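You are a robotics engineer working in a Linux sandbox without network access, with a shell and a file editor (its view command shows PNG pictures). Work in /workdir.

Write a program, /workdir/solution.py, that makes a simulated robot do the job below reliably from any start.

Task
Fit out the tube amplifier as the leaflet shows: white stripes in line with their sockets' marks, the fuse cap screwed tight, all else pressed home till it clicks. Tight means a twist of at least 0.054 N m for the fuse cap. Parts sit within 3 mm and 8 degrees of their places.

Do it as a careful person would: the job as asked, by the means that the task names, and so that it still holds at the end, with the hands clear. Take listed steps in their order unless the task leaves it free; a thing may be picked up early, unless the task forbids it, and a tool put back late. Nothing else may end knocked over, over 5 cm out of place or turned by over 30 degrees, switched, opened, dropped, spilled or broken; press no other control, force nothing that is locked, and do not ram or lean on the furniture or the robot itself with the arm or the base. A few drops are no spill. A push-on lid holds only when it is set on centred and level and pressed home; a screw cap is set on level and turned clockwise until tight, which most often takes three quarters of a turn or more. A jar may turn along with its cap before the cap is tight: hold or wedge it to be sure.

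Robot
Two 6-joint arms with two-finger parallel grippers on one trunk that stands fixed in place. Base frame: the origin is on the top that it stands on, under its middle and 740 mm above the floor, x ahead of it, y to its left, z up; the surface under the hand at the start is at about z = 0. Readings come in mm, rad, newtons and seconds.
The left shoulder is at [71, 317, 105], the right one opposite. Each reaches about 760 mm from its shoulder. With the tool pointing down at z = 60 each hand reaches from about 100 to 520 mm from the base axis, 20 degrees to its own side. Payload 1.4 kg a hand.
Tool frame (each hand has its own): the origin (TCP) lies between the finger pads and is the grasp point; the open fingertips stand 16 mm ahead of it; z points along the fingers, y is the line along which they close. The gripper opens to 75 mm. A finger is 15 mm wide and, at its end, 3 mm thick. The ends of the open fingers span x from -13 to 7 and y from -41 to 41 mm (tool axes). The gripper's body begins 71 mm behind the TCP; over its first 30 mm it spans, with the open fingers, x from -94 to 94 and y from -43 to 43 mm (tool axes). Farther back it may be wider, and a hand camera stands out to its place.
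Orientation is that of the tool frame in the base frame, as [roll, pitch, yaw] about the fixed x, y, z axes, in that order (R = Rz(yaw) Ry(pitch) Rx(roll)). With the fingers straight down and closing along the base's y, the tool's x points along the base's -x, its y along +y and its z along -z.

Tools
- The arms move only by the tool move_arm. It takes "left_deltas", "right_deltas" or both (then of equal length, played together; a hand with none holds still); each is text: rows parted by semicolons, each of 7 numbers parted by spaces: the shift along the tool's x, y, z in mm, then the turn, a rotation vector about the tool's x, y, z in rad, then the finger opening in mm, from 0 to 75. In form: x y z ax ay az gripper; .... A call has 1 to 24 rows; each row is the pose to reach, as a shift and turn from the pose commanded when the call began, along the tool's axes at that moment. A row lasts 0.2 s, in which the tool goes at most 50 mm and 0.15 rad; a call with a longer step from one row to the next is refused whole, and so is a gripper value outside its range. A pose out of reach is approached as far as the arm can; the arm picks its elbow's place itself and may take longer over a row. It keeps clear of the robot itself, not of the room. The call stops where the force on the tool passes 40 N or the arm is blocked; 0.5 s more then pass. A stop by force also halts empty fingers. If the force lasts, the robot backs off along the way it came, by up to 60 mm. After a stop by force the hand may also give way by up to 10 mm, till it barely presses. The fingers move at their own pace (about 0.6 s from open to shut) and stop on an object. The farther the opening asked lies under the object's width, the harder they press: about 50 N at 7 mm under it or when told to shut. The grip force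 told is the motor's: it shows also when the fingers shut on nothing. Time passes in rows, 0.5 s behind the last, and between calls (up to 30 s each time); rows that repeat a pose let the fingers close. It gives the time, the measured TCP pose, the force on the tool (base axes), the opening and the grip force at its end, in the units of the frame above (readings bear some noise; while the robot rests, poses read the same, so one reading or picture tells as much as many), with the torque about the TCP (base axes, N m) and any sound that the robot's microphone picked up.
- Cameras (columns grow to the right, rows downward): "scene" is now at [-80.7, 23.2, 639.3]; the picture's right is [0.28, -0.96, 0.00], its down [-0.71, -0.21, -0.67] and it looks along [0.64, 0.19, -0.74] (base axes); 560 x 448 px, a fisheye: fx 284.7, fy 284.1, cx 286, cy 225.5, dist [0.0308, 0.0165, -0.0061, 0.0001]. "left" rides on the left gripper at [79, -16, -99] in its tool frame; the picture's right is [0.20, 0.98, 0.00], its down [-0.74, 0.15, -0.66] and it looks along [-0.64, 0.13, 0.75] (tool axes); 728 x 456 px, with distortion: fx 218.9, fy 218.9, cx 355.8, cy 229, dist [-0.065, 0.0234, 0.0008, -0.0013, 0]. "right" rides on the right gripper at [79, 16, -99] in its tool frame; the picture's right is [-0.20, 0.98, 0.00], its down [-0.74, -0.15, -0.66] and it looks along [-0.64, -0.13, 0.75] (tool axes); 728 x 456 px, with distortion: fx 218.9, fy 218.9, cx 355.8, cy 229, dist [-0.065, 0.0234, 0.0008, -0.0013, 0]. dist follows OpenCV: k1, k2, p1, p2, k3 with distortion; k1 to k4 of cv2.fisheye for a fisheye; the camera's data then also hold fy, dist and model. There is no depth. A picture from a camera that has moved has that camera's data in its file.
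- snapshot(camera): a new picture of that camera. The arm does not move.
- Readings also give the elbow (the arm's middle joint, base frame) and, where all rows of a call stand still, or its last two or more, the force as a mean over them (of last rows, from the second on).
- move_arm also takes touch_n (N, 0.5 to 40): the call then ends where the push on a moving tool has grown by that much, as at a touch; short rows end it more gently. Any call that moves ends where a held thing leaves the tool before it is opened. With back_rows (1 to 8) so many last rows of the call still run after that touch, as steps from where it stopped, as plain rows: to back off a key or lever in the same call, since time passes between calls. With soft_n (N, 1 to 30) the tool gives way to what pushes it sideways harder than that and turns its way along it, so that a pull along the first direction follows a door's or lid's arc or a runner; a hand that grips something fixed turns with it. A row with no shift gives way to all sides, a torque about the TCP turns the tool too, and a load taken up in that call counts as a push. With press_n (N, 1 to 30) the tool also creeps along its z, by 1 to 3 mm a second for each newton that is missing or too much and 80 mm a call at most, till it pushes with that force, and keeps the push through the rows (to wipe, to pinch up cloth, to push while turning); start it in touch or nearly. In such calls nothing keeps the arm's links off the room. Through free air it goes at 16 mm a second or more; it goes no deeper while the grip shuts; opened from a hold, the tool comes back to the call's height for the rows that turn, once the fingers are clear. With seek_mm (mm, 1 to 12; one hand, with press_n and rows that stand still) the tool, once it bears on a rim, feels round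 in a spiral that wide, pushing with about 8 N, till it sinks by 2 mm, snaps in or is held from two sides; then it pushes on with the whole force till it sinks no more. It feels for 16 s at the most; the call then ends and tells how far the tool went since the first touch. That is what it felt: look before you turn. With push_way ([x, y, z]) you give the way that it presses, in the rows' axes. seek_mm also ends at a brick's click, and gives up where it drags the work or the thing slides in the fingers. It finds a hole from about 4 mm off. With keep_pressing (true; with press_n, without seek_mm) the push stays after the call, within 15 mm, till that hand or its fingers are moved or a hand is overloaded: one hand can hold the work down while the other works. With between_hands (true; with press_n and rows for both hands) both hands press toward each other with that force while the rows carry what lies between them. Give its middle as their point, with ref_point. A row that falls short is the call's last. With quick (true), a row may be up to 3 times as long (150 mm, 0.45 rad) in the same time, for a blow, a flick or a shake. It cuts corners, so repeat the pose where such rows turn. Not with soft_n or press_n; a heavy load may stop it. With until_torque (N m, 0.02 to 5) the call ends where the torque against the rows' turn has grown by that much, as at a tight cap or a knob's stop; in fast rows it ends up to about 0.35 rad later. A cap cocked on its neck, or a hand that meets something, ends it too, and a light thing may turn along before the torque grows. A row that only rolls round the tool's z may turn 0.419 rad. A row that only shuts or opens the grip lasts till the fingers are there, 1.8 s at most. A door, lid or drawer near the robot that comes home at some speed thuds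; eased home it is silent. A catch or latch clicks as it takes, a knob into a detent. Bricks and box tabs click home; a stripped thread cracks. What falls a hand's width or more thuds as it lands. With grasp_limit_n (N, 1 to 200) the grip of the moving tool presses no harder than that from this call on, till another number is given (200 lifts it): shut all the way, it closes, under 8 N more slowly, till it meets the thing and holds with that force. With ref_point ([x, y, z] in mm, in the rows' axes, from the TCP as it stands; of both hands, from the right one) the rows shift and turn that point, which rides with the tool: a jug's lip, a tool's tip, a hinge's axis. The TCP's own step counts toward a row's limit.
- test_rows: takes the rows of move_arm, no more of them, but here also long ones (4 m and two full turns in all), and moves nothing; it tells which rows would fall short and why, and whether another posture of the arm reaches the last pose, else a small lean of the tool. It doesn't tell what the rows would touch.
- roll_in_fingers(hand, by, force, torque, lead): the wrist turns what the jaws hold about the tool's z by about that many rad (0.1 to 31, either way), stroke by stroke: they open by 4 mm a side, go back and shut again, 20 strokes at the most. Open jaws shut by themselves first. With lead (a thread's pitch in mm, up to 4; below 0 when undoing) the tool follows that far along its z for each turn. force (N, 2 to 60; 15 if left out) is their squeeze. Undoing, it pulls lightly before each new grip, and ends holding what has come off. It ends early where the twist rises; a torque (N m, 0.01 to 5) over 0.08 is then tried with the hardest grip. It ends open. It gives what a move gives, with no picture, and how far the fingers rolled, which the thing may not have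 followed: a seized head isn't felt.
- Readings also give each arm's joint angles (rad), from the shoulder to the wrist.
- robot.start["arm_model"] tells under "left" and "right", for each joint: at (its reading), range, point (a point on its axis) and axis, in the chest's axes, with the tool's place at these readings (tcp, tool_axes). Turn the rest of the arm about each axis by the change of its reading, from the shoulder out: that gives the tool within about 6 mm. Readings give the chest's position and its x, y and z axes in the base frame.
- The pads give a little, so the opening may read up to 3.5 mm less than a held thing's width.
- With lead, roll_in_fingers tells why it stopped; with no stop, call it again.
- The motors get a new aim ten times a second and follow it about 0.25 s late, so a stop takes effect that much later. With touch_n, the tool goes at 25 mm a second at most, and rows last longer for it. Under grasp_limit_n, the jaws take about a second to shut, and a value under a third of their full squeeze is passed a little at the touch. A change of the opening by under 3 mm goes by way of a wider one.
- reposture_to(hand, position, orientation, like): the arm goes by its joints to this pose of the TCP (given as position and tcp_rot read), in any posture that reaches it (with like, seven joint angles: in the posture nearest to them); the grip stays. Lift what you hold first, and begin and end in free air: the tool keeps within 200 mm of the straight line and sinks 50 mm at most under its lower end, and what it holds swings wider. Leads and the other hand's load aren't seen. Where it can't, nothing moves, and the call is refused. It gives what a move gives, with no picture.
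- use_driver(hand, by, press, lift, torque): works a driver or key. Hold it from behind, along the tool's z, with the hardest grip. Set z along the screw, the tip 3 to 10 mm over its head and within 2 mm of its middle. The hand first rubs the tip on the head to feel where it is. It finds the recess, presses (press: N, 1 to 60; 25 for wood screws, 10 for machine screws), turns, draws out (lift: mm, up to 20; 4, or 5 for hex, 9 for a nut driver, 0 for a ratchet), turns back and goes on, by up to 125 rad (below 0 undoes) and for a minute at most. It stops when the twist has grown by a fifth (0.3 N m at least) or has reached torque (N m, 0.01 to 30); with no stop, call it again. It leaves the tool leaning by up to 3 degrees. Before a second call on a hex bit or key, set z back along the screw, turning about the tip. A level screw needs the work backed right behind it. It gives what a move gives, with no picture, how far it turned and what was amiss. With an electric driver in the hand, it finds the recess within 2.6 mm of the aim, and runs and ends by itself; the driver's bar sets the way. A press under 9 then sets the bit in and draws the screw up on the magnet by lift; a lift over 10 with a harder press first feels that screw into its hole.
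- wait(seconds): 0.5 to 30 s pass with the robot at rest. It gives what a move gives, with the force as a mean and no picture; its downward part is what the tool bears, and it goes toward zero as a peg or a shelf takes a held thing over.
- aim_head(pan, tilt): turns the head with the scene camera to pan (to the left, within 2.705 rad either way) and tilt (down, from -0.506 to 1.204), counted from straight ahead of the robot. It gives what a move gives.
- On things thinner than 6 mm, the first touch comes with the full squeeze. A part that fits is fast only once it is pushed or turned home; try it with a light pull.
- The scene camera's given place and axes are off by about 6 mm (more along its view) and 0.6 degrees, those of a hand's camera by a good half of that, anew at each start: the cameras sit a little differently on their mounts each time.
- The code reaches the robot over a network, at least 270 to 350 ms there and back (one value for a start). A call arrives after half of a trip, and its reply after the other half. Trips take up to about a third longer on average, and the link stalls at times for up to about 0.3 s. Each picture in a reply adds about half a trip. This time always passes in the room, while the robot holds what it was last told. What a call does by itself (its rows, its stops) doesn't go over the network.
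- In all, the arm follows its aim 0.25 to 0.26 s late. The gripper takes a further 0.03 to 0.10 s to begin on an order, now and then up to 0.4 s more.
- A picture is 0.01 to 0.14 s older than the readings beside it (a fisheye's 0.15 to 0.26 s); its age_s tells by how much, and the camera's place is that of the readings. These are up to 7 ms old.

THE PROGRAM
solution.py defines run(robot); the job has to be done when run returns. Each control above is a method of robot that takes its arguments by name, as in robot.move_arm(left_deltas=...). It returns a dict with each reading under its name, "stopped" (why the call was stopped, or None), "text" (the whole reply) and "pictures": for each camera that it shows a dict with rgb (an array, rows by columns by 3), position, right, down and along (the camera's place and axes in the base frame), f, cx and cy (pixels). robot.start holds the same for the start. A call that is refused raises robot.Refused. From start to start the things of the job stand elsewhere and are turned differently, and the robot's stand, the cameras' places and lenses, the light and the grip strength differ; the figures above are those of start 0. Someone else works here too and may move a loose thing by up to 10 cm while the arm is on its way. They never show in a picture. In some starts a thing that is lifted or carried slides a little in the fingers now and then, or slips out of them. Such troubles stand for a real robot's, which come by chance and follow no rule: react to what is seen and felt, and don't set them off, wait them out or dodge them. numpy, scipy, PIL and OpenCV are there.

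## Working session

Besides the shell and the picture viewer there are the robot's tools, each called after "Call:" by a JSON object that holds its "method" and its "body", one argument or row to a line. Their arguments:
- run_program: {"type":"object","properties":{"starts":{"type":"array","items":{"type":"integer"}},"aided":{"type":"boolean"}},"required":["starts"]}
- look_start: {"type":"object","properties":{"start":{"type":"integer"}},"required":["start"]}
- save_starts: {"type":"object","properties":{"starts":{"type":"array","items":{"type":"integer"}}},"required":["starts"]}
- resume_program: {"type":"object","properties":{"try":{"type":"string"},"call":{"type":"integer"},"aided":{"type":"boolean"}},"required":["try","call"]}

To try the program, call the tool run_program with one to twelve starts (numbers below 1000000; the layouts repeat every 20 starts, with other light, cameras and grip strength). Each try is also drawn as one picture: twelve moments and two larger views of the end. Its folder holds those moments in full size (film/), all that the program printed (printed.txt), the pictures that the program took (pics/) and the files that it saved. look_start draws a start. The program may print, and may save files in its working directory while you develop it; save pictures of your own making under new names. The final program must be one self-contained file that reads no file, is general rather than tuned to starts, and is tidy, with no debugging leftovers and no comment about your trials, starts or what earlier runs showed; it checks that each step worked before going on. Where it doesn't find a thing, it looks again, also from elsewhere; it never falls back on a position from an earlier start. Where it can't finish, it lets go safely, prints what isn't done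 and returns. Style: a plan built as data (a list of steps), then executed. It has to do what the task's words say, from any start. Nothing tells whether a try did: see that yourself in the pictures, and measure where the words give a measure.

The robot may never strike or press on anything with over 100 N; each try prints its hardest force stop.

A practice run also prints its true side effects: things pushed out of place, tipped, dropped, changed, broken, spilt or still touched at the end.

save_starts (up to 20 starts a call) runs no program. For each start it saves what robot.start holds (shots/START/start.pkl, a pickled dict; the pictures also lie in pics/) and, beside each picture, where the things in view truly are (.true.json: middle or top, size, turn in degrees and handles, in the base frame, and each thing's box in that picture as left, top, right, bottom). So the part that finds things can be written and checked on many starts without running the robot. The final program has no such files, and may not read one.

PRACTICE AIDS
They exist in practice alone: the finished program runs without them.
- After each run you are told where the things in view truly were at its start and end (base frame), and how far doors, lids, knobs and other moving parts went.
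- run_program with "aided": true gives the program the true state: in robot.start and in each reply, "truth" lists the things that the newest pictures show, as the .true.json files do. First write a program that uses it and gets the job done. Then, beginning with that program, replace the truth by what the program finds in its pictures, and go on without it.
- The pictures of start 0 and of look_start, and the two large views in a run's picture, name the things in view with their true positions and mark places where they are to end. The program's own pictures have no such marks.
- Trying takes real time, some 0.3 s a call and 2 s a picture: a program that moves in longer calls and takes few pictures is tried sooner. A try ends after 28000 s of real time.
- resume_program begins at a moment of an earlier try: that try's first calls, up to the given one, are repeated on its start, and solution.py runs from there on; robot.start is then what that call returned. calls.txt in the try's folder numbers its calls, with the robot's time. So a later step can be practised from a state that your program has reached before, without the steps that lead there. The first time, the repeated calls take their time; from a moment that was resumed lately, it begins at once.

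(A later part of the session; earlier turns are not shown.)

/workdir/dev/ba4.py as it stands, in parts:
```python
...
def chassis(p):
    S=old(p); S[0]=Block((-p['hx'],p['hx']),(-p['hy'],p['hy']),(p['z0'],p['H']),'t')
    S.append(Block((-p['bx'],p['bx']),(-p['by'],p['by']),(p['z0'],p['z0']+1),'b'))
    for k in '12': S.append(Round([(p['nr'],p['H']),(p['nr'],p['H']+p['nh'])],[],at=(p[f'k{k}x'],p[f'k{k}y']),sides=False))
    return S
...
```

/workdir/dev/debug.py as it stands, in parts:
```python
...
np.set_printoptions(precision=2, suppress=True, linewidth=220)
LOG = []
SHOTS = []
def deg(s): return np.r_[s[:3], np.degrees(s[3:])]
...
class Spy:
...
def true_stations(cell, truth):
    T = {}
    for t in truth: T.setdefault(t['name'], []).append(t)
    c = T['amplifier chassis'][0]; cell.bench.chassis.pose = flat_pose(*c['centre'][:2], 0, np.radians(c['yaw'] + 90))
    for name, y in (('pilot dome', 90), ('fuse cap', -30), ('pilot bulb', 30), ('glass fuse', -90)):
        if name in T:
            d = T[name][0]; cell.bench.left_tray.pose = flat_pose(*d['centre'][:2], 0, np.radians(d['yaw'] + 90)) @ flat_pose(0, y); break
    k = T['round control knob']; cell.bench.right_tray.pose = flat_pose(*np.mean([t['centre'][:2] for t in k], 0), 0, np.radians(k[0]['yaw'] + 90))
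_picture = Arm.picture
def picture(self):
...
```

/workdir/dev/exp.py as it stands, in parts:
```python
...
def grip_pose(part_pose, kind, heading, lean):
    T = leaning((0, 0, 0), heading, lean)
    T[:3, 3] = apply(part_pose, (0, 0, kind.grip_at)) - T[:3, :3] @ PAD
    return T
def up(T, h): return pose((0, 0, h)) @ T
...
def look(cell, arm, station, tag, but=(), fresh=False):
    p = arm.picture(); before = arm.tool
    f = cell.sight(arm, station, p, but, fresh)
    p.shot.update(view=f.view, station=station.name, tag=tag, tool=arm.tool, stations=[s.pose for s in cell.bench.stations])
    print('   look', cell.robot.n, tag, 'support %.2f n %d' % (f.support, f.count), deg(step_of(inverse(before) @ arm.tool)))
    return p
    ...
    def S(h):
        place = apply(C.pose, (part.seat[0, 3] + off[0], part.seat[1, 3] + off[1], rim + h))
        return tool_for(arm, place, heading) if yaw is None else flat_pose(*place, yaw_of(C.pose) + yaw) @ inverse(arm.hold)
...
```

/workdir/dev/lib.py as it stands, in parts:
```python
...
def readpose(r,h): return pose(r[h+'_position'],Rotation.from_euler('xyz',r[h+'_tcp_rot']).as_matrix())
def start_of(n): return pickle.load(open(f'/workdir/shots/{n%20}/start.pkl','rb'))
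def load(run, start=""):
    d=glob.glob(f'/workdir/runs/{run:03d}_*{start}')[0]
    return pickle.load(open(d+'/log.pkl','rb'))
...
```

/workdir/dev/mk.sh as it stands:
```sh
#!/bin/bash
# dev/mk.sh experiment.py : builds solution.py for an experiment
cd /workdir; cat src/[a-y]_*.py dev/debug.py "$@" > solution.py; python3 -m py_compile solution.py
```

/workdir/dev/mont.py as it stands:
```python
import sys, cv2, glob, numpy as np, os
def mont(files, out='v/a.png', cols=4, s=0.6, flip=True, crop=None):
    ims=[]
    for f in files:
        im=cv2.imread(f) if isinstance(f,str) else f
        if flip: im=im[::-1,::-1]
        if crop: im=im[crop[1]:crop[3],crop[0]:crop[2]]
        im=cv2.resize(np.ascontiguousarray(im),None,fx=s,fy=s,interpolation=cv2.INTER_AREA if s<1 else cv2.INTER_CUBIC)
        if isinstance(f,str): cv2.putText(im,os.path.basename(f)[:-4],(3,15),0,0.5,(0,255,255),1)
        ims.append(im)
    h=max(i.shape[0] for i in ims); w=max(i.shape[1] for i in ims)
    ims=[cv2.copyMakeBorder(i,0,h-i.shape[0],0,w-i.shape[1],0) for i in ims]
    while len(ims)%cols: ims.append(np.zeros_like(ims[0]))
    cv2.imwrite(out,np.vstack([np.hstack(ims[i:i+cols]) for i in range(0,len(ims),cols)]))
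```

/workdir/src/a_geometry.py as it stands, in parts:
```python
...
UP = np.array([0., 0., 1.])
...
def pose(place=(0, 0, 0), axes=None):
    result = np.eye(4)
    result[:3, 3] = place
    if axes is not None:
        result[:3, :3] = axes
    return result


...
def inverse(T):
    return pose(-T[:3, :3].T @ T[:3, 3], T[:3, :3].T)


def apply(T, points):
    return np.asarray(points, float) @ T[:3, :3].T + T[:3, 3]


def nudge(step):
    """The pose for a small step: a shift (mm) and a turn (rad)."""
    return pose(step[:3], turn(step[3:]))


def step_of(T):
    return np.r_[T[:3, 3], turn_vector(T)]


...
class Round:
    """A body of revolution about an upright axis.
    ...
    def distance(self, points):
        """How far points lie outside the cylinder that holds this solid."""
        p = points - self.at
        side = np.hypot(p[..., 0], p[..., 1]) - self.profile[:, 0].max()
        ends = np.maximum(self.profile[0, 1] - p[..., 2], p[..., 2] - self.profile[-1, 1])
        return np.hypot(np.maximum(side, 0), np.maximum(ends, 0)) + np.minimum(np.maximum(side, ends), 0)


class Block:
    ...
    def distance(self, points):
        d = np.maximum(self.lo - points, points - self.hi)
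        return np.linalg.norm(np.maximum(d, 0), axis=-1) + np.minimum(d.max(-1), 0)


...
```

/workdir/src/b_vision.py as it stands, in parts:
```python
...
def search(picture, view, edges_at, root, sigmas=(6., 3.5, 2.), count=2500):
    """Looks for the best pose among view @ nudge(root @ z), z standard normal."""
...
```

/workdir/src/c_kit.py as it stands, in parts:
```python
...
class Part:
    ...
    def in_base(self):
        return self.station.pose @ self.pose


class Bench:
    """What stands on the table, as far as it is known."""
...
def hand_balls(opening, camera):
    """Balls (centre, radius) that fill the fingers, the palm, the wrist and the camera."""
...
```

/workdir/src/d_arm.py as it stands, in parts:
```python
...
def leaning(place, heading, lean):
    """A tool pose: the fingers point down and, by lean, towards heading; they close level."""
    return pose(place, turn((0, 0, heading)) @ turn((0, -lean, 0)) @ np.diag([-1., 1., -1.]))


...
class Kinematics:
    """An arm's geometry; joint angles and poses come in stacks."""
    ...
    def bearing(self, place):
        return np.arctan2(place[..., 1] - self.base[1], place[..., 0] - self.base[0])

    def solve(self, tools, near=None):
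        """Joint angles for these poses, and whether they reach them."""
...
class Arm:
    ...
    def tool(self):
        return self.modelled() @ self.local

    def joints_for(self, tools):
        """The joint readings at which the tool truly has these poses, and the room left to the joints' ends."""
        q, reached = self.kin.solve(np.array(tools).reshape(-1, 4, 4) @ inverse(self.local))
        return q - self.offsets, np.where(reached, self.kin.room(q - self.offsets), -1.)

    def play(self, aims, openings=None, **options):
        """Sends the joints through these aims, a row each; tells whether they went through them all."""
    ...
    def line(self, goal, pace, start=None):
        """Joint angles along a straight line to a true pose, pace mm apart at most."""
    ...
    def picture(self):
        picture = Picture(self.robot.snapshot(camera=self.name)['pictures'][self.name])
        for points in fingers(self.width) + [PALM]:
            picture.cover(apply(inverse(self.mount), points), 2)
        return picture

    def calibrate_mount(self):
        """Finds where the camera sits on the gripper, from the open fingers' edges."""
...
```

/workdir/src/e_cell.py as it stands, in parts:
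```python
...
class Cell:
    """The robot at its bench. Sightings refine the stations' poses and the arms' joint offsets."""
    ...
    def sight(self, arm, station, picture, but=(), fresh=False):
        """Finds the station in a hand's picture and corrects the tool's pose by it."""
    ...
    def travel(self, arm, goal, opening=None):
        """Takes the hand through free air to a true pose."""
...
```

```bash
cd /workdir && for s in 1 3 4 5 8 12; do echo == $s; grep -E "^\s+\[[0-9]+ |stopped|reach|no clear|Trouble|Error|side effect|hardest" runs/012_start$s/printed.txt | cut -c1-420 | head -8; done; ls runs/012_start1; head -c 1500 runs/012_start1/calls.txt
```

```text
== 1
   [64 move_arm] None | right hand out of reach, approached as far as the arm can: row 7 (row 7: the arm would meet the robot's body; short by 7.0 mm and 0.14 rad)
the right hand was stopped on its way: None
== 3
== 4
== 5
   [65 move_arm] None | right hand out of reach, approached as far as the arm can: row 11 (row 11: the arm would meet the robot's body; short by 29.0 mm and 0.0 rad)
the right hand was stopped on its way: None
== 8
   [65 move_arm] None | right hand out of reach, approached as far as the arm can: row 4 (row 4: the arm would meet the robot's body; short by 14.0 mm and 0.14 rad)
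the right hand was stopped on its way: None
== 12
calls.txt
film
film.png
log.pkl
pics
printed.txt
solution.py
1 2.8 s move_arm
2 3.1 s snapshot
3 6.7 s move_arm
4 7.1 s snapshot
5 10.5 s move_arm
6 10.9 s snapshot
7 13.8 s move_arm
8 14.1 s snapshot
9 18.7 s move_arm
10 19.1 s snapshot
11 23.1 s move_arm
12 23.4 s snapshot
13 28.2 s move_arm
14 28.6 s snapshot
15 34.0 s move_arm
16 34.3 s snapshot
17 37.9 s move_arm
18 38.3 s snapshot
19 41.8 s move_arm
20 42.2 s snapshot
21 46.7 s move_arm
22 47.1 s snapshot
23 50.9 s move_arm
24 51.2 s snapshot
25 56.8 s move_arm
26 57.2 s snapshot
27 60.1 s move_arm
28 62.6 s move_arm
29 64.5 s move_arm
30 67.0 s move_arm
31 68.9 s move_arm
32 71.4 s move_arm
33 73.2 s move_arm
34 76.0 s move_arm
35 76.3 s snapshot
36 79.2 s move_arm
37 81.7 s move_arm
38 83.6 s move_arm
39 86.1 s move_arm
40 88.0 s move_arm
41 90.5 s move_arm
42 92.4 s move_arm
43 95.3 s move_arm
44 95.7 s snapshot
45 98.7 s move_arm
46 101.2 s move_arm
47 103.1 s move_arm
48 105.5 s move_arm
49 107.5 s move_arm
50 110.0 s move_arm
51 111.8 s move_arm
52 113.9 s move_arm
53 114.3 s snapshot
54 117.2 s move_arm
55 119.7 s move_arm
56 121.6 s move_arm
57 124.1 s move_arm
58 126.0 s move_arm
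59 128.5 s move_arm
60 130.6 s move_arm
61 135.7 s move_arm
62 139.3 s move_arm
63 139.7 s snapshot
64 142.4 s move_arm
65 145.7 s move_arm
66 146.1 s snapshot
67 149.0 s move_arm
68 149.4 s snapshot
69 153.7 s move_arm
70 154.1 s snapshot
71 158.4 s move_arm
72 158.9 s snapshot
73 163.4 s move_arm
74 163.9 s snapshot
75 168.9 s move_arm
76 169.2 s snapshot
77 172.9 s move_arm
78 173.3 s snapsho
```

```bash
cd /workdir && cat > /tmp/p.py <<'EOF'
exec(open('dev/lib.py').read())
for st,N,row in [(1,64,7),(5,65,11),(8,65,4)]:
    LOG,SH=load(12,'start%d'%st); S=start_of(st); h='right'
    kin=Kinematics(S['arm_model'][h],np.array(S['chest position'])); cmd=readpose(S,h)
    for n,name,kw,r in LOG:
        if name!='move_arm' or h+'_deltas' not in kw: continue
        D=np.array([[float(x) for x in t.split()] for t in kw[h+'_deltas'].split(';')])
        P=[cmd]+[cmd@nudge(d[:6]) for d in D]; cmd=P[-1]
        if n==N:
            Q=kin.solve(P)[0]
            for i in range(max(0,row-2),min(len(P),row+3)): print(i,P[i][:3,3],'z',P[i][:3,2],'cam',apply(P[i],(79,16,-99)),Q[i])
            print('end',P[-1][:3,3],'got',r['right_position'],r['right_joint angles'],r['right_elbow']); print({k:v for k,v in r.items() if 'reach' in k}); break
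print(kin.points,kin.axes,kin.limits,kin.at,kin.tool)
EOF
python3 /tmp/p.py
```

```text
5 [ 200.39 -217.5    78.83] z [ 0.11  0.68 -0.73] cam [ 144.18 -329.86  101.49] [-0.01 -0.57  2.48  1.09  0.82 -1.09]
6 [ 197.54 -223.29   76.85] z [ 0.12  0.63 -0.77] cam [ 134.06 -329.24  109.15] [ 0.   -0.57  2.47  1.09  0.89 -0.97]
7 [ 195.21 -228.84   75.55] z [ 0.13  0.58 -0.81] cam [ 124.85 -326.96  117.01] [ 0.02 -0.58  2.47  1.09  0.96 -0.85]
8 [ 193.44 -234.09   74.84] z [ 0.13  0.53 -0.84] cam [ 116.66 -323.03  124.76] [ 0.03 -0.58  2.46  1.08  1.02 -0.73]
9 [ 192.26 -239.     74.63] z [ 0.15  0.47 -0.87] cam [ 109.61 -317.49  132.12] [ 0.05 -0.58  2.45  1.08  1.09 -0.61]
end [ 210.71 -270.7    56.41] got [197.6, -221.2, 76.6] [0.003, -0.578, 0.0, 2.48, 1.084, 0.878, -0.984] [-63.7, -297.7, 326.5]
{'right hand out of reach, approached as far as the arm can': "row 7 (row 7: the arm would meet the robot's body; short by 7.0 mm and 0.14 rad)"}
9 [ 253.59 -269.15   85.  ] z [ 0.5   0.35 -0.79] cam [ 144.98 -329.05  115.23] [-0.05 -0.71  2.51  0.79  1.18 -0.58]
10 [ 253.47 -271.01   85.43] z [ 0.5   0.34 -0.79] cam [ 143.61 -328.49  115.83] [-0.05 -0.71  2.51  0.79  1.2  -0.57]
11 [ 253.44 -271.01   57.06] z [ 0.5   0.34 -0.79] cam [ 143.58 -328.49   87.47] [-0.05 -0.7   2.62  0.67  1.2  -0.57]
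12 [ 253.31 -271.     55.16] z [ 0.5   0.34 -0.79] cam [ 143.45 -328.48   85.56] [-0.05 -0.7   2.63  0.66  1.2  -0.57]
13 [ 253.31 -271.     55.16] z [ 0.5   0.34 -0.79] cam [ 143.45 -328.48   85.56] [-0.05 -0.7   2.63  0.66  1.2  -0.57]
end [ 253.31 -271.     55.16] got [254.7, -269.5, 88.0] [-0.04, -0.712, 0.0, 2.505, 0.796, 1.199, -0.572] [-92.3, -293.2, 303.7]
{'right hand out of reach, approached as far as the arm can': "row 11 (row 11: the arm would meet the robot's body; short by 29.0 mm and 0.0 rad)"}
2 [ 214.55 -174.62   89.9 ] z [ 0.24  0.56 -0.79] cam [ 154.29 -283.05  120.07] [ 0.47 -0.68  2.48  0.81  1.17 -0.62]
3 [ 214.15 -185.99   89.67] z [ 0.28  0.52 -0.81] cam [ 143.12 -286.82  122.67] [ 0.45 -0.71  2.49  0.83  1.22 -0.55]
4 [ 213.33 -197.11   89.51] z [ 0.32  0.48 -0.82] cam [ 132.3  -289.18  124.93] [ 0.42 -0.74  2.5   0.85  1.26 -0.47]
5 [ 212.14 -207.95   89.39] z [ 0.36  0.43 -0.83] cam [ 121.98 -290.21  126.82] [ 0.4  -0.77  2.5   0.87  1.31 -0.4 ]
6 [ 210.63 -218.53   89.3 ] z [ 0.4   0.38 -0.83] cam [ 112.32 -290.02  128.31] [ 0.38 -0.8   2.51  0.89  1.36 -0.33]
end [ 203.85 -250.46   56.17] got [216.9, -181.8, 90.5] [0.457, -0.709, 0.0, 2.491, 0.812, 1.206, -0.581] [-75.0, -367.9, 307.7]
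{'right hand out of reach, approached as far as the arm can': "row 4 (row 4: the arm would meet the robot's body; short by 14.0 mm and 0.14 rad)"}
[[  60.  -300.2   64. ]
 [  80.  -300.   104.9]
 [ 198.2 -299.3  341. ]
 [ 449.9 -297.6  356.8]
 [ 486.6 -297.4  281.3]
 [ 445.8 -297.4  247.5]] [[ 0.    0.    1.  ]
 [-0.01  1.    0.  ]
 [-0.01  1.    0.  ]
 [-0.01  1.    0.  ]
 [-1.   -0.01  0.04]
 [-0.04  0.01 -1.  ]] [[-2.58  3.02]
 [-1.54  2.06]
 [ 0.03  3.05]
 [-1.54  1.54]
 [ 0.03  3.11]
 [-2.06  2.06]] [ 0.01  0.46  1.28  1.43  1.56 -0.01] [[  -1.     -0.01   -0.04  396.9 ]
 [  -0.01    1.      0.01 -297.3 ]
 [   0.04    0.01   -1.    118.3 ]
 [   0.      0.      0.      1.  ]]
```

```bash
cd /workdir && cat > dev/e9.py <<'EOF'
def run(robot):
    cell = Cell(robot); rng = np.random.default_rng(1); out = []
    for arm in cell.arms:
        for k in range(420):
            while True:
                if k < 300:
                    b, r = rng.uniform(-.8, 1.3) * (1 if arm is cell.left else -1) * rng.choice([1, -1]), rng.uniform(130, 270)
                    p = np.r_[arm.kin.base[:2] + r * np.array([np.cos(b), np.sin(b)]), rng.uniform(15, 130)]
                    T = leaning(p, b + rng.uniform(-1.3, 1.3), rng.choice([0, 0, .15, .3, .5, .8]))
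                else:
                    p = np.array([rng.uniform(60, 260), rng.uniform(-130, 130), rng.uniform(60, 220)]); b = arm.kin.bearing(p)
                    T = leaning(p, b + rng.uniform(-1.3, 1.3), rng.choice([0, .3, .6, .9]))
                q, room = arm.joints_for(T)
                if room[0] > .03: break
            hi = pose((0, 0, 120)) @ T; hi[:2, 3] = (hi[:2, 3] + arm.read[:2, 3]) / 2
            text = '; '.join('%.2f %.2f %.2f %.4f %.4f %.4f 45' % tuple(step_of(inverse(arm.read) @ X)) for X in [T])
            try: r = robot.test_rows(**{arm.name + '_deltas': text})['text']
            except robot.Refused as e: r = 'refused ' + str(e)
            out.append((arm.name, T, q[0], r))
            if k < 4: print(r)
    pickle.dump((out, robot.start['arm_model'], robot.start['chest position']), open('tests.pkl', 'wb'))
EOF
dev/mk.sh dev/e9.py
```

```text
(no output)
```

Call:
{"method": "run_program", "body": {
  "starts": [0]
}}

```text
start 0: the program ran to its end; ended at 291 s after 840 calls; force stops 0; side effects: none; picture: runs/013_start0/film.png
truly, at the start (base frame, mm): amplifier chassis middle [326.0, 152.0, 54.0], turned -90.0 degrees; glass fuse middle [273.0, 583.0, 24.0], turned -93.0 degrees; pilot bulb middle [267.0, 463.0, 22.0], turned -93.0 degrees; fuse cap middle [270.0, 523.0, 20.0], turned -93.0 degrees; pilot dome middle [263.0, 403.0, 27.0], turned -93.0 degrees; round control knob middle [274.0, -190.0, 18.0], turned -98.0 degrees; round control knob middle [262.0, -269.0, 18.0], turned -98.0 degrees; small tube middle [342.0, 559.0, 38.0], turned -93.0 degrees; small tube middle [338.0, 489.0, 38.0], turned -93.0 degrees; small tube middle [334.0, 419.0, 38.0], turned -93.0 degrees; tube shield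 middle [412.0, 555.0, 38.0], turned -93.0 degrees; tube shield middle [408.0, 485.0, 38.0], turned -93.0 degrees; tube shield middle [404.0, 415.0, 38.0], turned -93.0 degrees; rectifier tube middle [365.0, -157.0, 54.0], turned -63.0 degrees; can capacitor middle [356.0, -217.0, 54.0], turned -148.0 degrees; output tube middle [348.0, -271.0, 64.0], turned -123.0 degrees
truly, at the end (base frame, mm): amplifier chassis middle [326.0, 152.0, 54.0], turned -90.0 degrees; glass fuse middle [273.0, 583.0, 24.0], turned -93.0 degrees; pilot bulb middle [267.0, 463.0, 22.0], turned -93.0 degrees; fuse cap middle [270.0, 523.0, 20.0], turned -93.0 degrees; pilot dome middle [263.0, 403.0, 27.0], turned -93.0 degrees; round control knob middle [274.0, -190.0, 18.0], turned -98.0 degrees; round control knob middle [262.0, -269.0, 18.0], turned -98.0 degrees; small tube middle [342.0, 559.0, 38.0], turned -93.0 degrees; small tube middle [338.0, 489.0, 38.0], turned -93.0 degrees; small tube middle [334.0, 419.0, 38.0], turned -93.0 degrees; tube shield middle [412.0, 555.0, 38.0], turned -93.0 degrees; tube shield middle [408.0, 485.0, 38.0], turned -93.0 degrees; tube shield middle [404.0, 415.0, 38.0], turned -93.0 degrees; rectifier tube middle [365.0, -157.0, 54.0], turned -63.0 degrees; can capacitor middle [356.0, -217.0, 54.0], turned -148.0 degrees; output tube middle [348.0, -271.0, 64.0], turned -123.0 degrees
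left hand would fall short: row 1 (row 1: the arm would meet the robot's body; short by 17.0 mm and 0.07 rad; no clear posture reaches the last pose from here; it does with the tool turned by [-0.14, 0.122, -0.192] rad about the base axes)
every row is in reach
every row is in reach
every row is in reach
every row is in reach
right hand would fall short: row 1 (row 1: the arm would meet the robot's body; short by 24.0 mm and 0.122 rad; no clear posture reaches the last pose from here; it does with the tool turned by [-0.227, 0.035, -0.14] rad about the base axes)
every row is in reach
every row is in reach
```

```bash
cd /workdir && cat > /tmp/p.py <<'EOF'
exec(open('dev/lib.py').read())
out,model,chest=pickle.load(open('runs/013_start0/tests.pkl','rb'))
import collections,re
print(collections.Counter(re.sub(r'[-\d.]+','#',o[3])[:80] for o in out))
kins={h:Kinematics(model[h],np.array(chest)) for h in ('left','right')}
rows=[]
for h,T,q,r in out:
    k=kins[h]; cam=np.array([79,-16 if h=='left' else 16,-99.]); B=hand_balls(45,cam); c=apply(T,B[:,:3])
    bad='body' in r
    if not bad and 'every' not in r: continue
    def gap(at,R,top): return (Round([(R,-10),(R,top)],at=at).distance(c)-B[:,3]).min()
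    C=apply(T,cam)
    rows.append((h,bad,np.hypot(*(C[:2]-k.base[:2])),C[2],gap(k.base[:2],0,1000),gap((0,0),0,1000),q,T[:3,3],c,B[:,3],k.base))
import matplotlib; matplotlib.use('Agg'); import matplotlib.pyplot as plt
fig,ax=plt.subplots(1,3,figsize=(16,6))
for r in rows:
    col='r' if r[1] else 'g'
    if np.hypot(*r[7][:2]-r[10][:2])<272 and abs(r[7][1])>131: ax[0].plot(r[2],r[3],col+'.'); ax[2].plot(r[4],r[6][2],col+'.')
    else:
        d=np.hypot(r[8][:,0],r[8][:,1])-r[9]; i=d.argmin(); ax[1].plot(d[i],r[8][i,2],col+'.')
ax[0].set_title('camera: distance from own base axis, height'); ax[1].set_title('nearest ball to origin axis, height'); ax[2].set_title('nearest ball to base axis, elbow'); ax[0].set_xlim(0,160); ax[1].set_xlim(-30,150); ax[2].set_xlim(-30,120)
for a in ax: a.grid()
plt.tight_layout(); plt.savefig('v/a.png',dpi=80)
pickle.dump(rows,open('/tmp/rows.pkl','wb'))
EOF
python3 /tmp/p.py
```

```text
Counter({'every row is in reach': 666, "left hand would fall short: row # (row #: the arm would meet the robot's body; s": 100, 'left hand would fall short: row # (row #: joint # at its end (# is at the should': 38, "right hand would fall short: row # (row #: the arm would meet the robot's body; ": 36})Traceback (most recent call last):
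  File "/tmp/p.py", line 14, in <module>
    import matplotlib; matplotlib.use('Agg'); import matplotlib.pyplot as plt
    ^^^^^^^^^^^^^^^^^
ModuleNotFoundError: No module named 'matplotlib'
```

View /workdir/v/a.png

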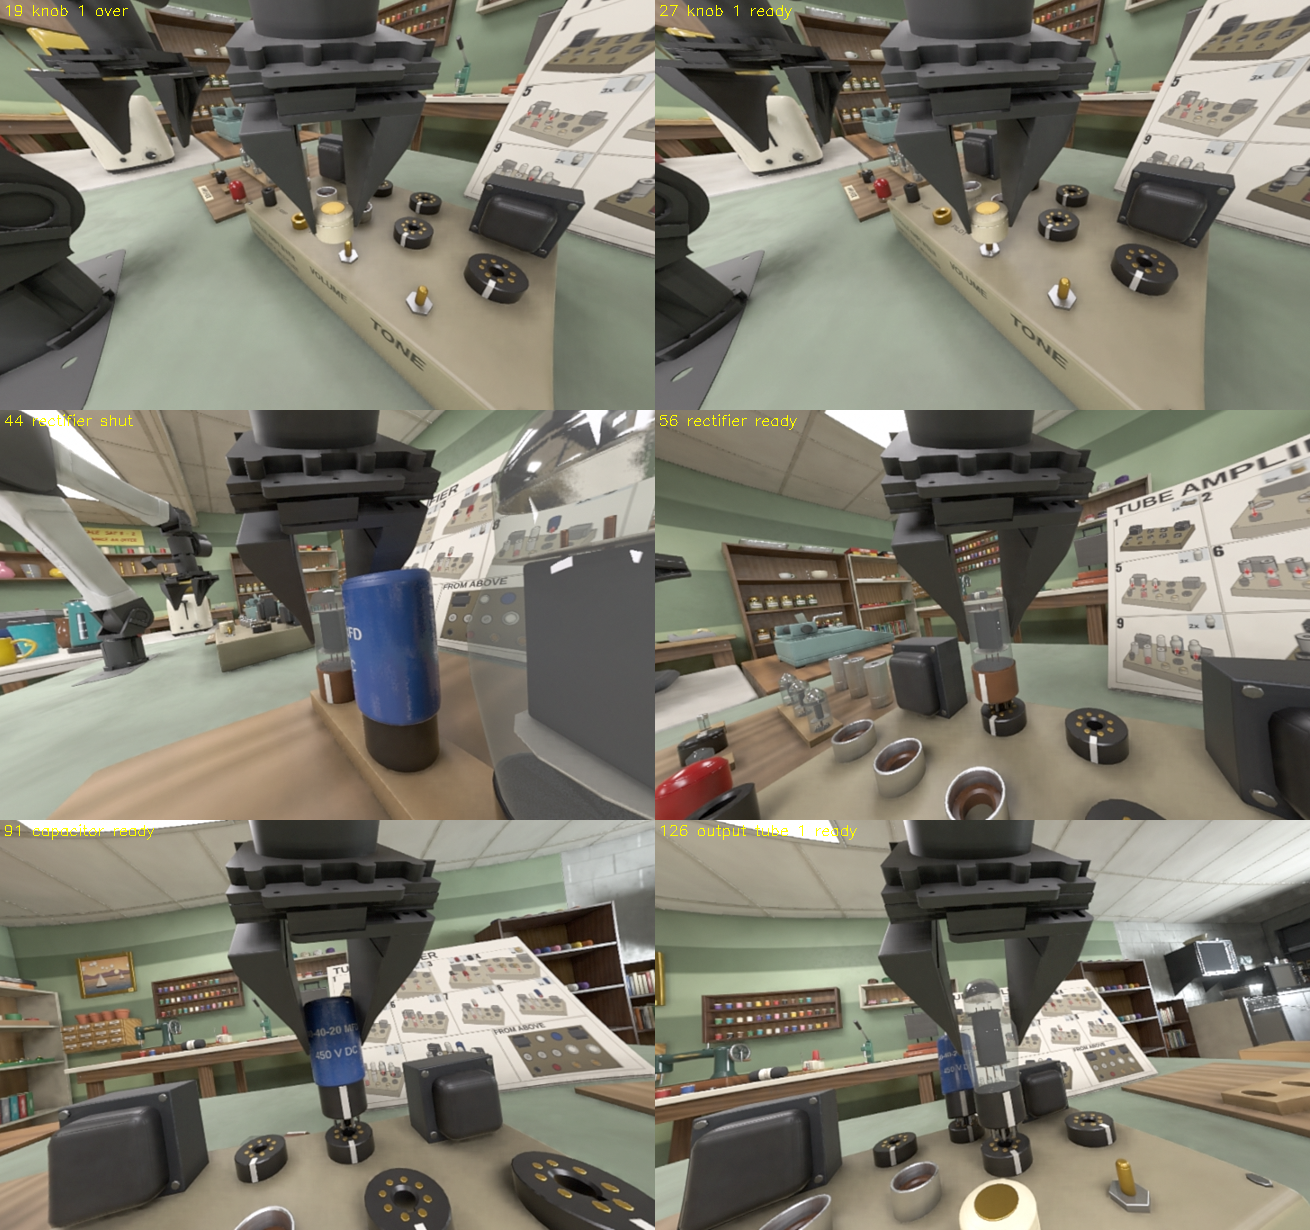

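```bash
cd /workdir && cat > /tmp/p.py <<'EOF'
exec(open('dev/lib.py').read())
out,model,chest=pickle.load(open('runs/013_start0/tests.pkl','rb'))
import collections,re
for k,v in collections.Counter(re.sub(r'[-\d.]+','#',o[3])[30:260] for o in out).items(): print(v,k)
kins={h:Kinematics(model[h],np.array(chest)) for h in ('left','right')}
R=[]
for i,(h,T,q,r) in enumerate(out):
    k=kins[h]; cam=np.array([79,-16 if h=='left' else 16,-99.]); B=hand_balls(45,cam); c=apply(T,B[:,:3])
    bad='body' in r
    if not bad and 'every' not in r: continue
    C=apply(T,cam); sh=float(re.search(r'short by ([\d.]+)',r).group(1)) if bad else 0
    d=np.hypot(*(c[:,:2]-k.base[:2]).T)-B[:,3]; j=d.argmin(); d0=np.hypot(*c[:,:2].T)-B[:,3]; j0=d0.argmin()
    R.append((i%420>=300,h=='left',bad,sh,np.hypot(*(C[:2]-k.base[:2])),C[2],d[j],c[j,2],d0[j0],c[j0,2],*q))
R=np.array(R,float)
im=np.full((640,1300,3),255,np.uint8)
def plot(x,y,bad,sh,x0):
    for t in range(0,161,20): cv2.line(im,(x0+4*t,0),(x0+4*t,620),(220,220,220)); cv2.putText(im,str(t),(x0+4*t,635),0,.4,(0,0,0))
    for t in range(0,301,50): cv2.line(im,(x0,620-2*t),(x0+640,620-2*t),(220,220,220)); cv2.putText(im,str(t),(x0,618-2*t),0,.4,(0,0,0))
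    for a,b,c,s in zip(x,y,bad,sh):
        if a<160: cv2.circle(im,(int(x0+4*a),int(620-2*b)),3,((0,0,255) if s<45 else (255,0,255)) if c else (0,160,0),-1)
m=R[:,0]==0; plot(R[m,4],R[m,5],R[m,2],R[m,3],0); m=~m; plot(R[m,8],R[m,9],R[m,2],R[m,3],655)
cv2.imwrite('v/a.png',im)
EOF
python3 /tmp/p.py
```

```text
32 w # (row #: the arm would meet the robot's body; short by # mm and # rad; no clear posture reaches the last pose from here; it does with the tool turned by [#, #, #] rad about the base axes)
666 
65 w # (row #: the arm would meet the robot's body; short by # mm and # rad; another posture of the arm reaches the last pose)
36 w # (row #: joint # at its end (# is at the shoulder); short by # mm and # rad; another posture of the arm reaches the last pose)
3 w # (row #: the arm would meet the robot's body; short by # mm and # rad; no clear posture reaches the last pose from here)
2 w # (row #: joint # at its end (# is at the shoulder); short by # mm and # rad; no clear posture reaches the last pose from here; it does with the tool turned by [#, #, #] rad about the base axes)
30 ow # (row #: the arm would meet the robot's body; short by # mm and # rad; no clear posture reaches the last pose from here; it does with the tool turned by [#, #, #] rad about the base axes)
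3 ow # (row #: the arm would meet the robot's body; short by # mm and # rad; another posture of the arm reaches the last pose)
3 ow # (row #: the arm would meet the robot's body; short by # mm and # rad; no clear posture reaches the last pose from here)
```

View /workdir/v/a.png

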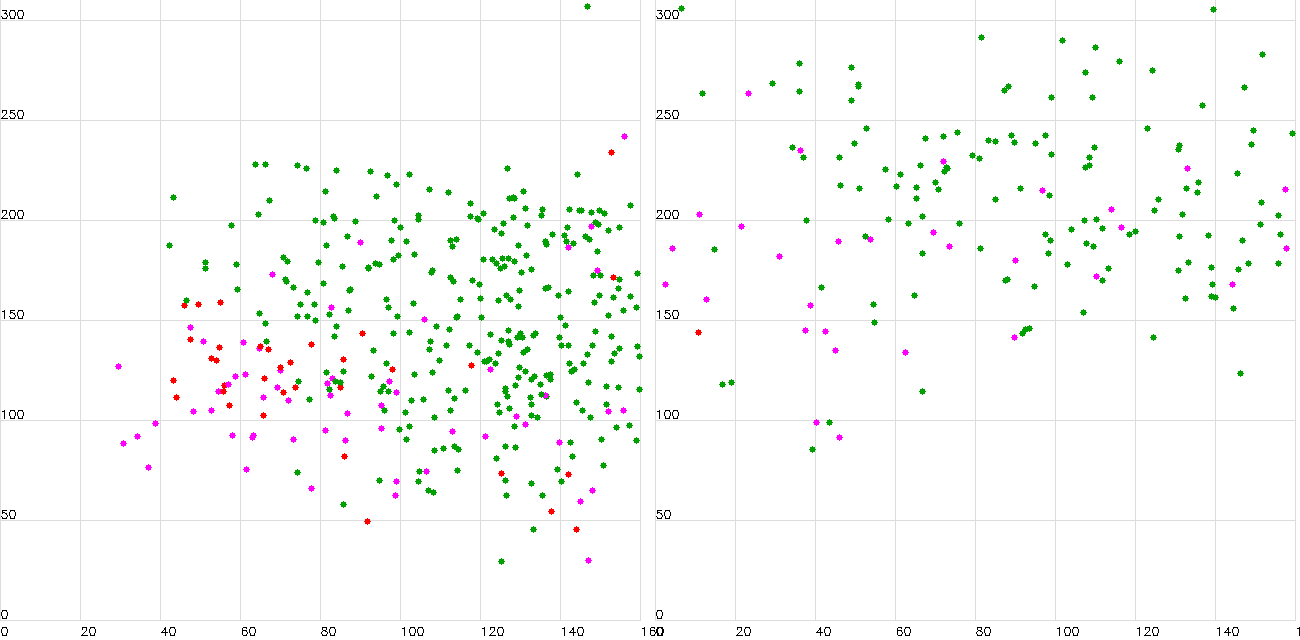

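```bash
cd /workdir && cat > /tmp/p.py <<'EOF'
exec(open('dev/lib.py').read())
out,model,chest=pickle.load(open('runs/013_start0/tests.pkl','rb'))
kins={h:Kinematics(model[h],np.array(chest)) for h in ('left','right')}
D=[]
for i,(h,T,q,r) in enumerate(out):
    k=kins[h]; cam=np.array([79,-16 if h=='left' else 16,-99.]); B=hand_balls(45,cam); c=apply(T,B[:,:3])
    bad='body' in r and 'no clear posture' in r
    if bad or 'every' in r: D.append((bad,c,B[:,3],k.base,q,T,h,apply(T,cam)))
bad=np.array([d[0] for d in D])
for R,top in [(50,130),(55,130),(60,130),(65,130),(60,140),(65,140),(70,135)]:
    g=np.array([min((Round([(R,-10),(R,top)],at=d[3][:2]).distance(d[1])-d[2]).min(),(Round([(30,-10),(30,700)],at=(-20,0)).distance(d[1])-d[2]).min()) for d in D])
    print(R,top,'bad gaps',np.sort(g[bad])[::-1][:14].round(0),'good with gap<8:',(g[~bad]<8).sum(),'of',(~bad).sum())
for d,x in zip(D,g):
    if d[0] and x>0: print(d[6],x.round(),d[4],d[5][:3,3],'cam',d[7])
EOF
python3 /tmp/p.py
```

```text
50 130 bad gaps [42. 39. 27. 22. 21. 21. 20. 15. 15. 15. 14. 12. 12. 12.] good with gap<8: 13 of 666
55 130 bad gaps [37. 34. 22. 17. 16. 16. 15. 10. 10. 10.  9.  7.  7.  7.] good with gap<8: 16 of 666
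60 130 bad gaps [32. 29. 17. 12. 11. 11. 10.  7.  6.  5.  5.  5.  4.  2.] good with gap<8: 23 of 666
65 130 bad gaps [27. 24. 12.  8.  7.  6.  6.  6.  5.  2.  0.  0. -0. -1.] good with gap<8: 28 of 666
60 140 bad gaps [32. 29. 17. 11. 11. 10. 10.  5.  5.  5.  4.  2.  2.  2.] good with gap<8: 30 of 666
65 140 bad gaps [27. 24. 12.  6.  6.  5.  5.  2.  0.  0. -0. -1. -2. -3.] good with gap<8: 36 of 666
70 135 bad gaps [22. 19.  7.  2.  2.  1.  1.  1.  1. -0. -2. -5. -5. -5.] good with gap<8: 39 of 666
left 7.0 [-1.08 -0.52  2.53  1.    1.65  0.59] [130.68 409.76  39.41] cam [156.13 318.99 125.5 ]
left 2.0 [ 1.6  -0.21  2.29  0.48  1.71  0.2 ] [65.54 -6.02 72.97] cam [ 23.99 108.85 110.07]
right 19.0 [-1.63 -0.34  2.57  1.18  0.81 -1.94] [ 138.38 -425.33   32.87] cam [  11.75 -435.79   45.17]
right 22.0 [ 1.21 -0.41  2.54  1.01  1.57 -0.97] [ 139.51 -190.37   28.05] cam [ 172.14 -264.07  127.05]
right 1.0 [ 0.32 -0.48  2.53  1.35  0.8  -1.94] [ 129.2  -186.22   60.94] cam [ 185.39 -300.2    73.24]
right 1.0 [-0.55 -0.62  2.4   1.08  1.47 -0.34] [ 185.64 -373.53   86.02] cam [  85.79 -338.13  157.26]
right 1.0 [ 1.41 -0.35  2.44  1.05  1.57 -0.66] [ 108.62 -168.54   44.01] cam [ 132.54 -245.51  143.01]
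right 1.0 [-0.68 -0.75  2.76  0.65  0.91 -0.85] [ 238.37 -345.94   37.01] cam [ 114.39 -373.79   49.31]
right 2.0 [-0.12 -0.62  2.4   1.07  1.59  0.08] [ 205.37 -317.81   86.28] cam [ 105.92 -281.3   157.51]
```

```bash
cd /workdir && cat > /tmp/p.py <<'EOF'
exec(open('dev/lib.py').read())
for run,st in [(12,1),(12,3),(12,4),(12,5),(12,8),(12,12),(10,0),(10,2),(10,7),(10,11),(11,2),(11,7)]:
    try: LOG,SH=load(run,'start%d'%st)
    except Exception as e: print(run,st,e); continue
    known=[]
    for f in glob.glob(f'shots/{st}/pics/*.true.json'): known+=[(t['name'],np.array(t['centre'])) for t in json.load(open(f))['things']]
    B=Bench(); exec(open('dev/debug.py').read().split('_picture =')[0].split('LOG = []')[1].replace('SHOTS = []','')); 
    class C: bench=B
    T=[t for f in sorted(glob.glob(f'shots/{st}/pics/*.true.json')) if 'scene' in f for t in json.load(open(f))['things']]
    try: true_stations(C,T)
    except Exception as e: print('no',st,e); continue
    nominal=[apply(p.in_base(),(0,0,p.kind.height/2)) for p in B.parts.values()]+[B.chassis.pose[:3,3]+(0,0,54)]
    seen=set()
    for sh in SH:
        for t in sh['truth'] or []:
            d=min(np.linalg.norm(n-t['centre']) for n in nominal)
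            if d>6 and t['name'] not in seen: seen.add(t['name']); print(run,st,sh['n'],sh.get('tag'),t['name'],t['centre'],t['yaw'],t['tilt'],'off %.0f'%d,'held',sh['held'],'tool',sh['tool'][:3,3].round())
EOF
python3 /tmp/p.py
```

```text
12 1 24 shield 3 amplifier parts board [319.0, 478.0, 10.0] -101.0 0 off 40 held None tool [369. 536.  99.]
12 3 26 dome amplifier parts board [355.0, -230.0, 11.0] -89.0 0 off 49 held None tool [307. 208.  83.]
12 4 20 shield 2 amplifier parts board [361.0, 498.0, 10.0] -87.0 0 off 41 held None tool [380. 498.  98.]
12 5 16 shield 1 amplifier parts board [358.0, 494.0, 10.0] -86.0 0 off 40 held None tool [370. 425.  97.]
12 8 20 shield 2 amplifier parts board [312.0, 489.0, 10.0] -93.0 0 off 40 held None tool [347. 491.  98.]
12 12 16 shield 1 amplifier parts board [360.0, 490.0, 10.0] -90.0 0 off 41 held None tool [383. 421.  98.]
10 0 15 fuse lifted glass fuse [274.0, 582.0, 50.0] -92.0 0 off 26 held fuse tool [283. 583.  69.]
10 0 42 fuse cap lifted fuse cap [269.0, 523.0, 47.0] -94.0 1 off 28 held fuse cap tool [280. 523.  55.]
10 0 56 rolled amplifier parts board [352.0, -241.0, 11.0] -98.0 0 off 48 held fuse cap tool [272. 266.  83.]
10 2 14 fuse lifted glass fuse [202.0, 570.0, 52.0] -89.0 0 off 28 held fuse tool [202. 569.  71.]
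10 2 42 fuse cap lifted fuse cap [203.0, 510.0, 48.0] -89.0 1 off 29 held fuse cap tool [203. 511.  56.]
10 2 56 rolled amplifier parts board [296.0, -232.0, 11.0] -89.0 0 off 49 held fuse cap tool [235. 247.  83.]
10 7 15 fuse lifted glass fuse [249.0, 583.0, 50.0] -89.0 0 off 26 held fuse tool [246. 578.  69.]
10 7 42 fuse cap lifted fuse cap [251.0, 521.0, 49.0] -89.0 0 off 30 held fuse cap tool [248. 520.  57.]
10 7 59 rolled amplifier parts board [335.0, -250.0, 11.0] -94.0 0 off 49 held fuse cap tool [259. 278.  80.]
10 11 15 fuse lifted glass fuse [209.0, 569.0, 50.0] -87.0 0 off 26 held fuse tool [209. 563.  69.]
10 11 41 fuse cap lifted fuse cap [210.0, 509.0, 48.0] -88.0 0 off 29 held fuse cap tool [208. 504.  56.]
10 11 55 rolled amplifier parts board [307.0, -217.0, 11.0] -85.0 0 off 49 held fuse cap tool [235. 286. 121.]
11 2 15 fuse lifted glass fuse [202.0, 569.0, 50.0] -89.0 0 off 26 held fuse tool [202. 568.  69.]
11 2 29 fuse cap hover fuse cap [215.0, 537.0, 20.0] -88.0 0 off 30 held None tool [202. 511.  64.]
11 2 54 turned amplifier parts board [296.0, -232.0, 11.0] -89.0 0 off 49 held None tool [238. 247.  95.]
11 7 13 fuse lifted glass fuse [251.0, 584.0, 49.0] -89.0 0 off 25 held fuse tool [248. 580.  68.]
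11 7 39 fuse cap lifted fuse cap [250.0, 522.0, 47.0] -89.0 0 off 28 held fuse cap tool [247. 521.  54.]
11 7 44 fuse cap near amplifier parts board [335.0, -250.0, 11.0] -94.0 0 off 49 held fuse cap tool [260. 280. 103.]
```

```bash
cd /workdir && cat > dev/e10.py <<'EOF'
def run(robot):
    out = []
    try:
        robot = Spy(robot); cell = Cell(robot); true_stations(cell, robot.start['truth']); B = cell.bench; L = cell.left; R = cell.right
        rng = np.random.default_rng(int(abs(L.read[1, 3]) * 10))
        for arm, p in ((L, (210, 340, 130)), (R, (200, -100, 150))):
            cell.travel(arm, leaning(p, arm.kin.bearing(np.array(p)), .1), 75); arm.calibrate_mount()
        for arm, jobs in ((L, [('dome', 0), ('shield 3', 5), ('rectifier', 35)]), (R, [('knob 2', 15), ('output tube 1', 35), ('capacitor', 52)])):
            for name, lean in jobs:
                part = B.parts[name]; at = B.chassis.pose @ part.seat
                G = up(grip_pose(at, part.kind, arm.kin.bearing(at[:3, 3]), np.radians(lean)), 22)
                try: cell.travel(arm, G, 40)
                except Trouble as e: print(e); continue
                look(cell, arm, B.chassis, name, fresh=True); G = arm.tool; q0 = arm.joints.copy()
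                way = np.where(arm.joints_for(up(G, -5))[0][0] > arm.joints_for(G)[0][0], 1., -1.)
                lags = []
                for s in (-1, 1, -1, 1):
                    arm.play([q0 + s * way * .005, q0 + s * way * .015] + [q0 + s * way * .024] * 4); lags.append(arm.aim - arm.joints)
                f = way * (lags[3] - lags[2]) / 2; bias = (lags[3] + lags[2]) / 2
                print(arm.name, name, 'f', (1000 * f).round(1), (500 * way * (lags[1] - lags[0])).round(1), 'bias', (1000 * bias).round(1))
                def seen():
                    cell.sight(arm, B.chassis, arm.picture()); return arm.tool
                for mode in 'UD':
                    lag = lags[3] if mode == 'U' else bias; seen()
                    for j in range(4):
                        goal = pose(np.r_[rng.normal(0, 1.2, 2), 0]) @ G; q = arm.joints_for(goal)[0][0] + lag
                        if mode == 'U':
                            back = way * (2 * f + .006)
                            arm.play([(arm.aim + q - back) / 2] + [q - t * back for t in (1, 1, 1, .6, .3, .1, 0, 0, 0)])
                        else:
                            A = way * np.minimum(1.3 * f + .005, .024)
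                            arm.play([q + t * A for t in (1, 1, -.85, -.85, .7, .7, -.55, -.55, .4, .4, -.2, 0, 0)])
                        e1 = arm.tool[:3, 3] - goal[:3, 3]; lag = arm.aim - arm.joints; T = seen(); e2 = T[:3, 3] - goal[:3, 3]; e3 = e4 = None
                        if j % 2:
                            Q = np.array(arm.line(up(T, -8), 2.)); ff = 0 if mode == 'U' else f * np.tanh((Q[-1] - arm.joints) / .002)
                            Q = list(Q + lag + ff); arm.play(Q + Q[-1:] * 2); e3 = arm.tool[:3, 3] - T[:3, 3] + 8 * UP; e4 = seen()[:3, 3] - T[:3, 3] + 8 * UP
                        out.append((arm.name, name, mode, j, e1, e2, e3, e4, f))
            cell.travel(arm, leaning((170, 420, 130), 1., .15) if arm is L else leaning((190, -250, 160), .3, .2))
    finally:
        pickle.dump(out, open('out.pkl', 'wb'))
EOF
dev/mk.sh dev/exp.py dev/e10.py
```

```text
(no output)
```

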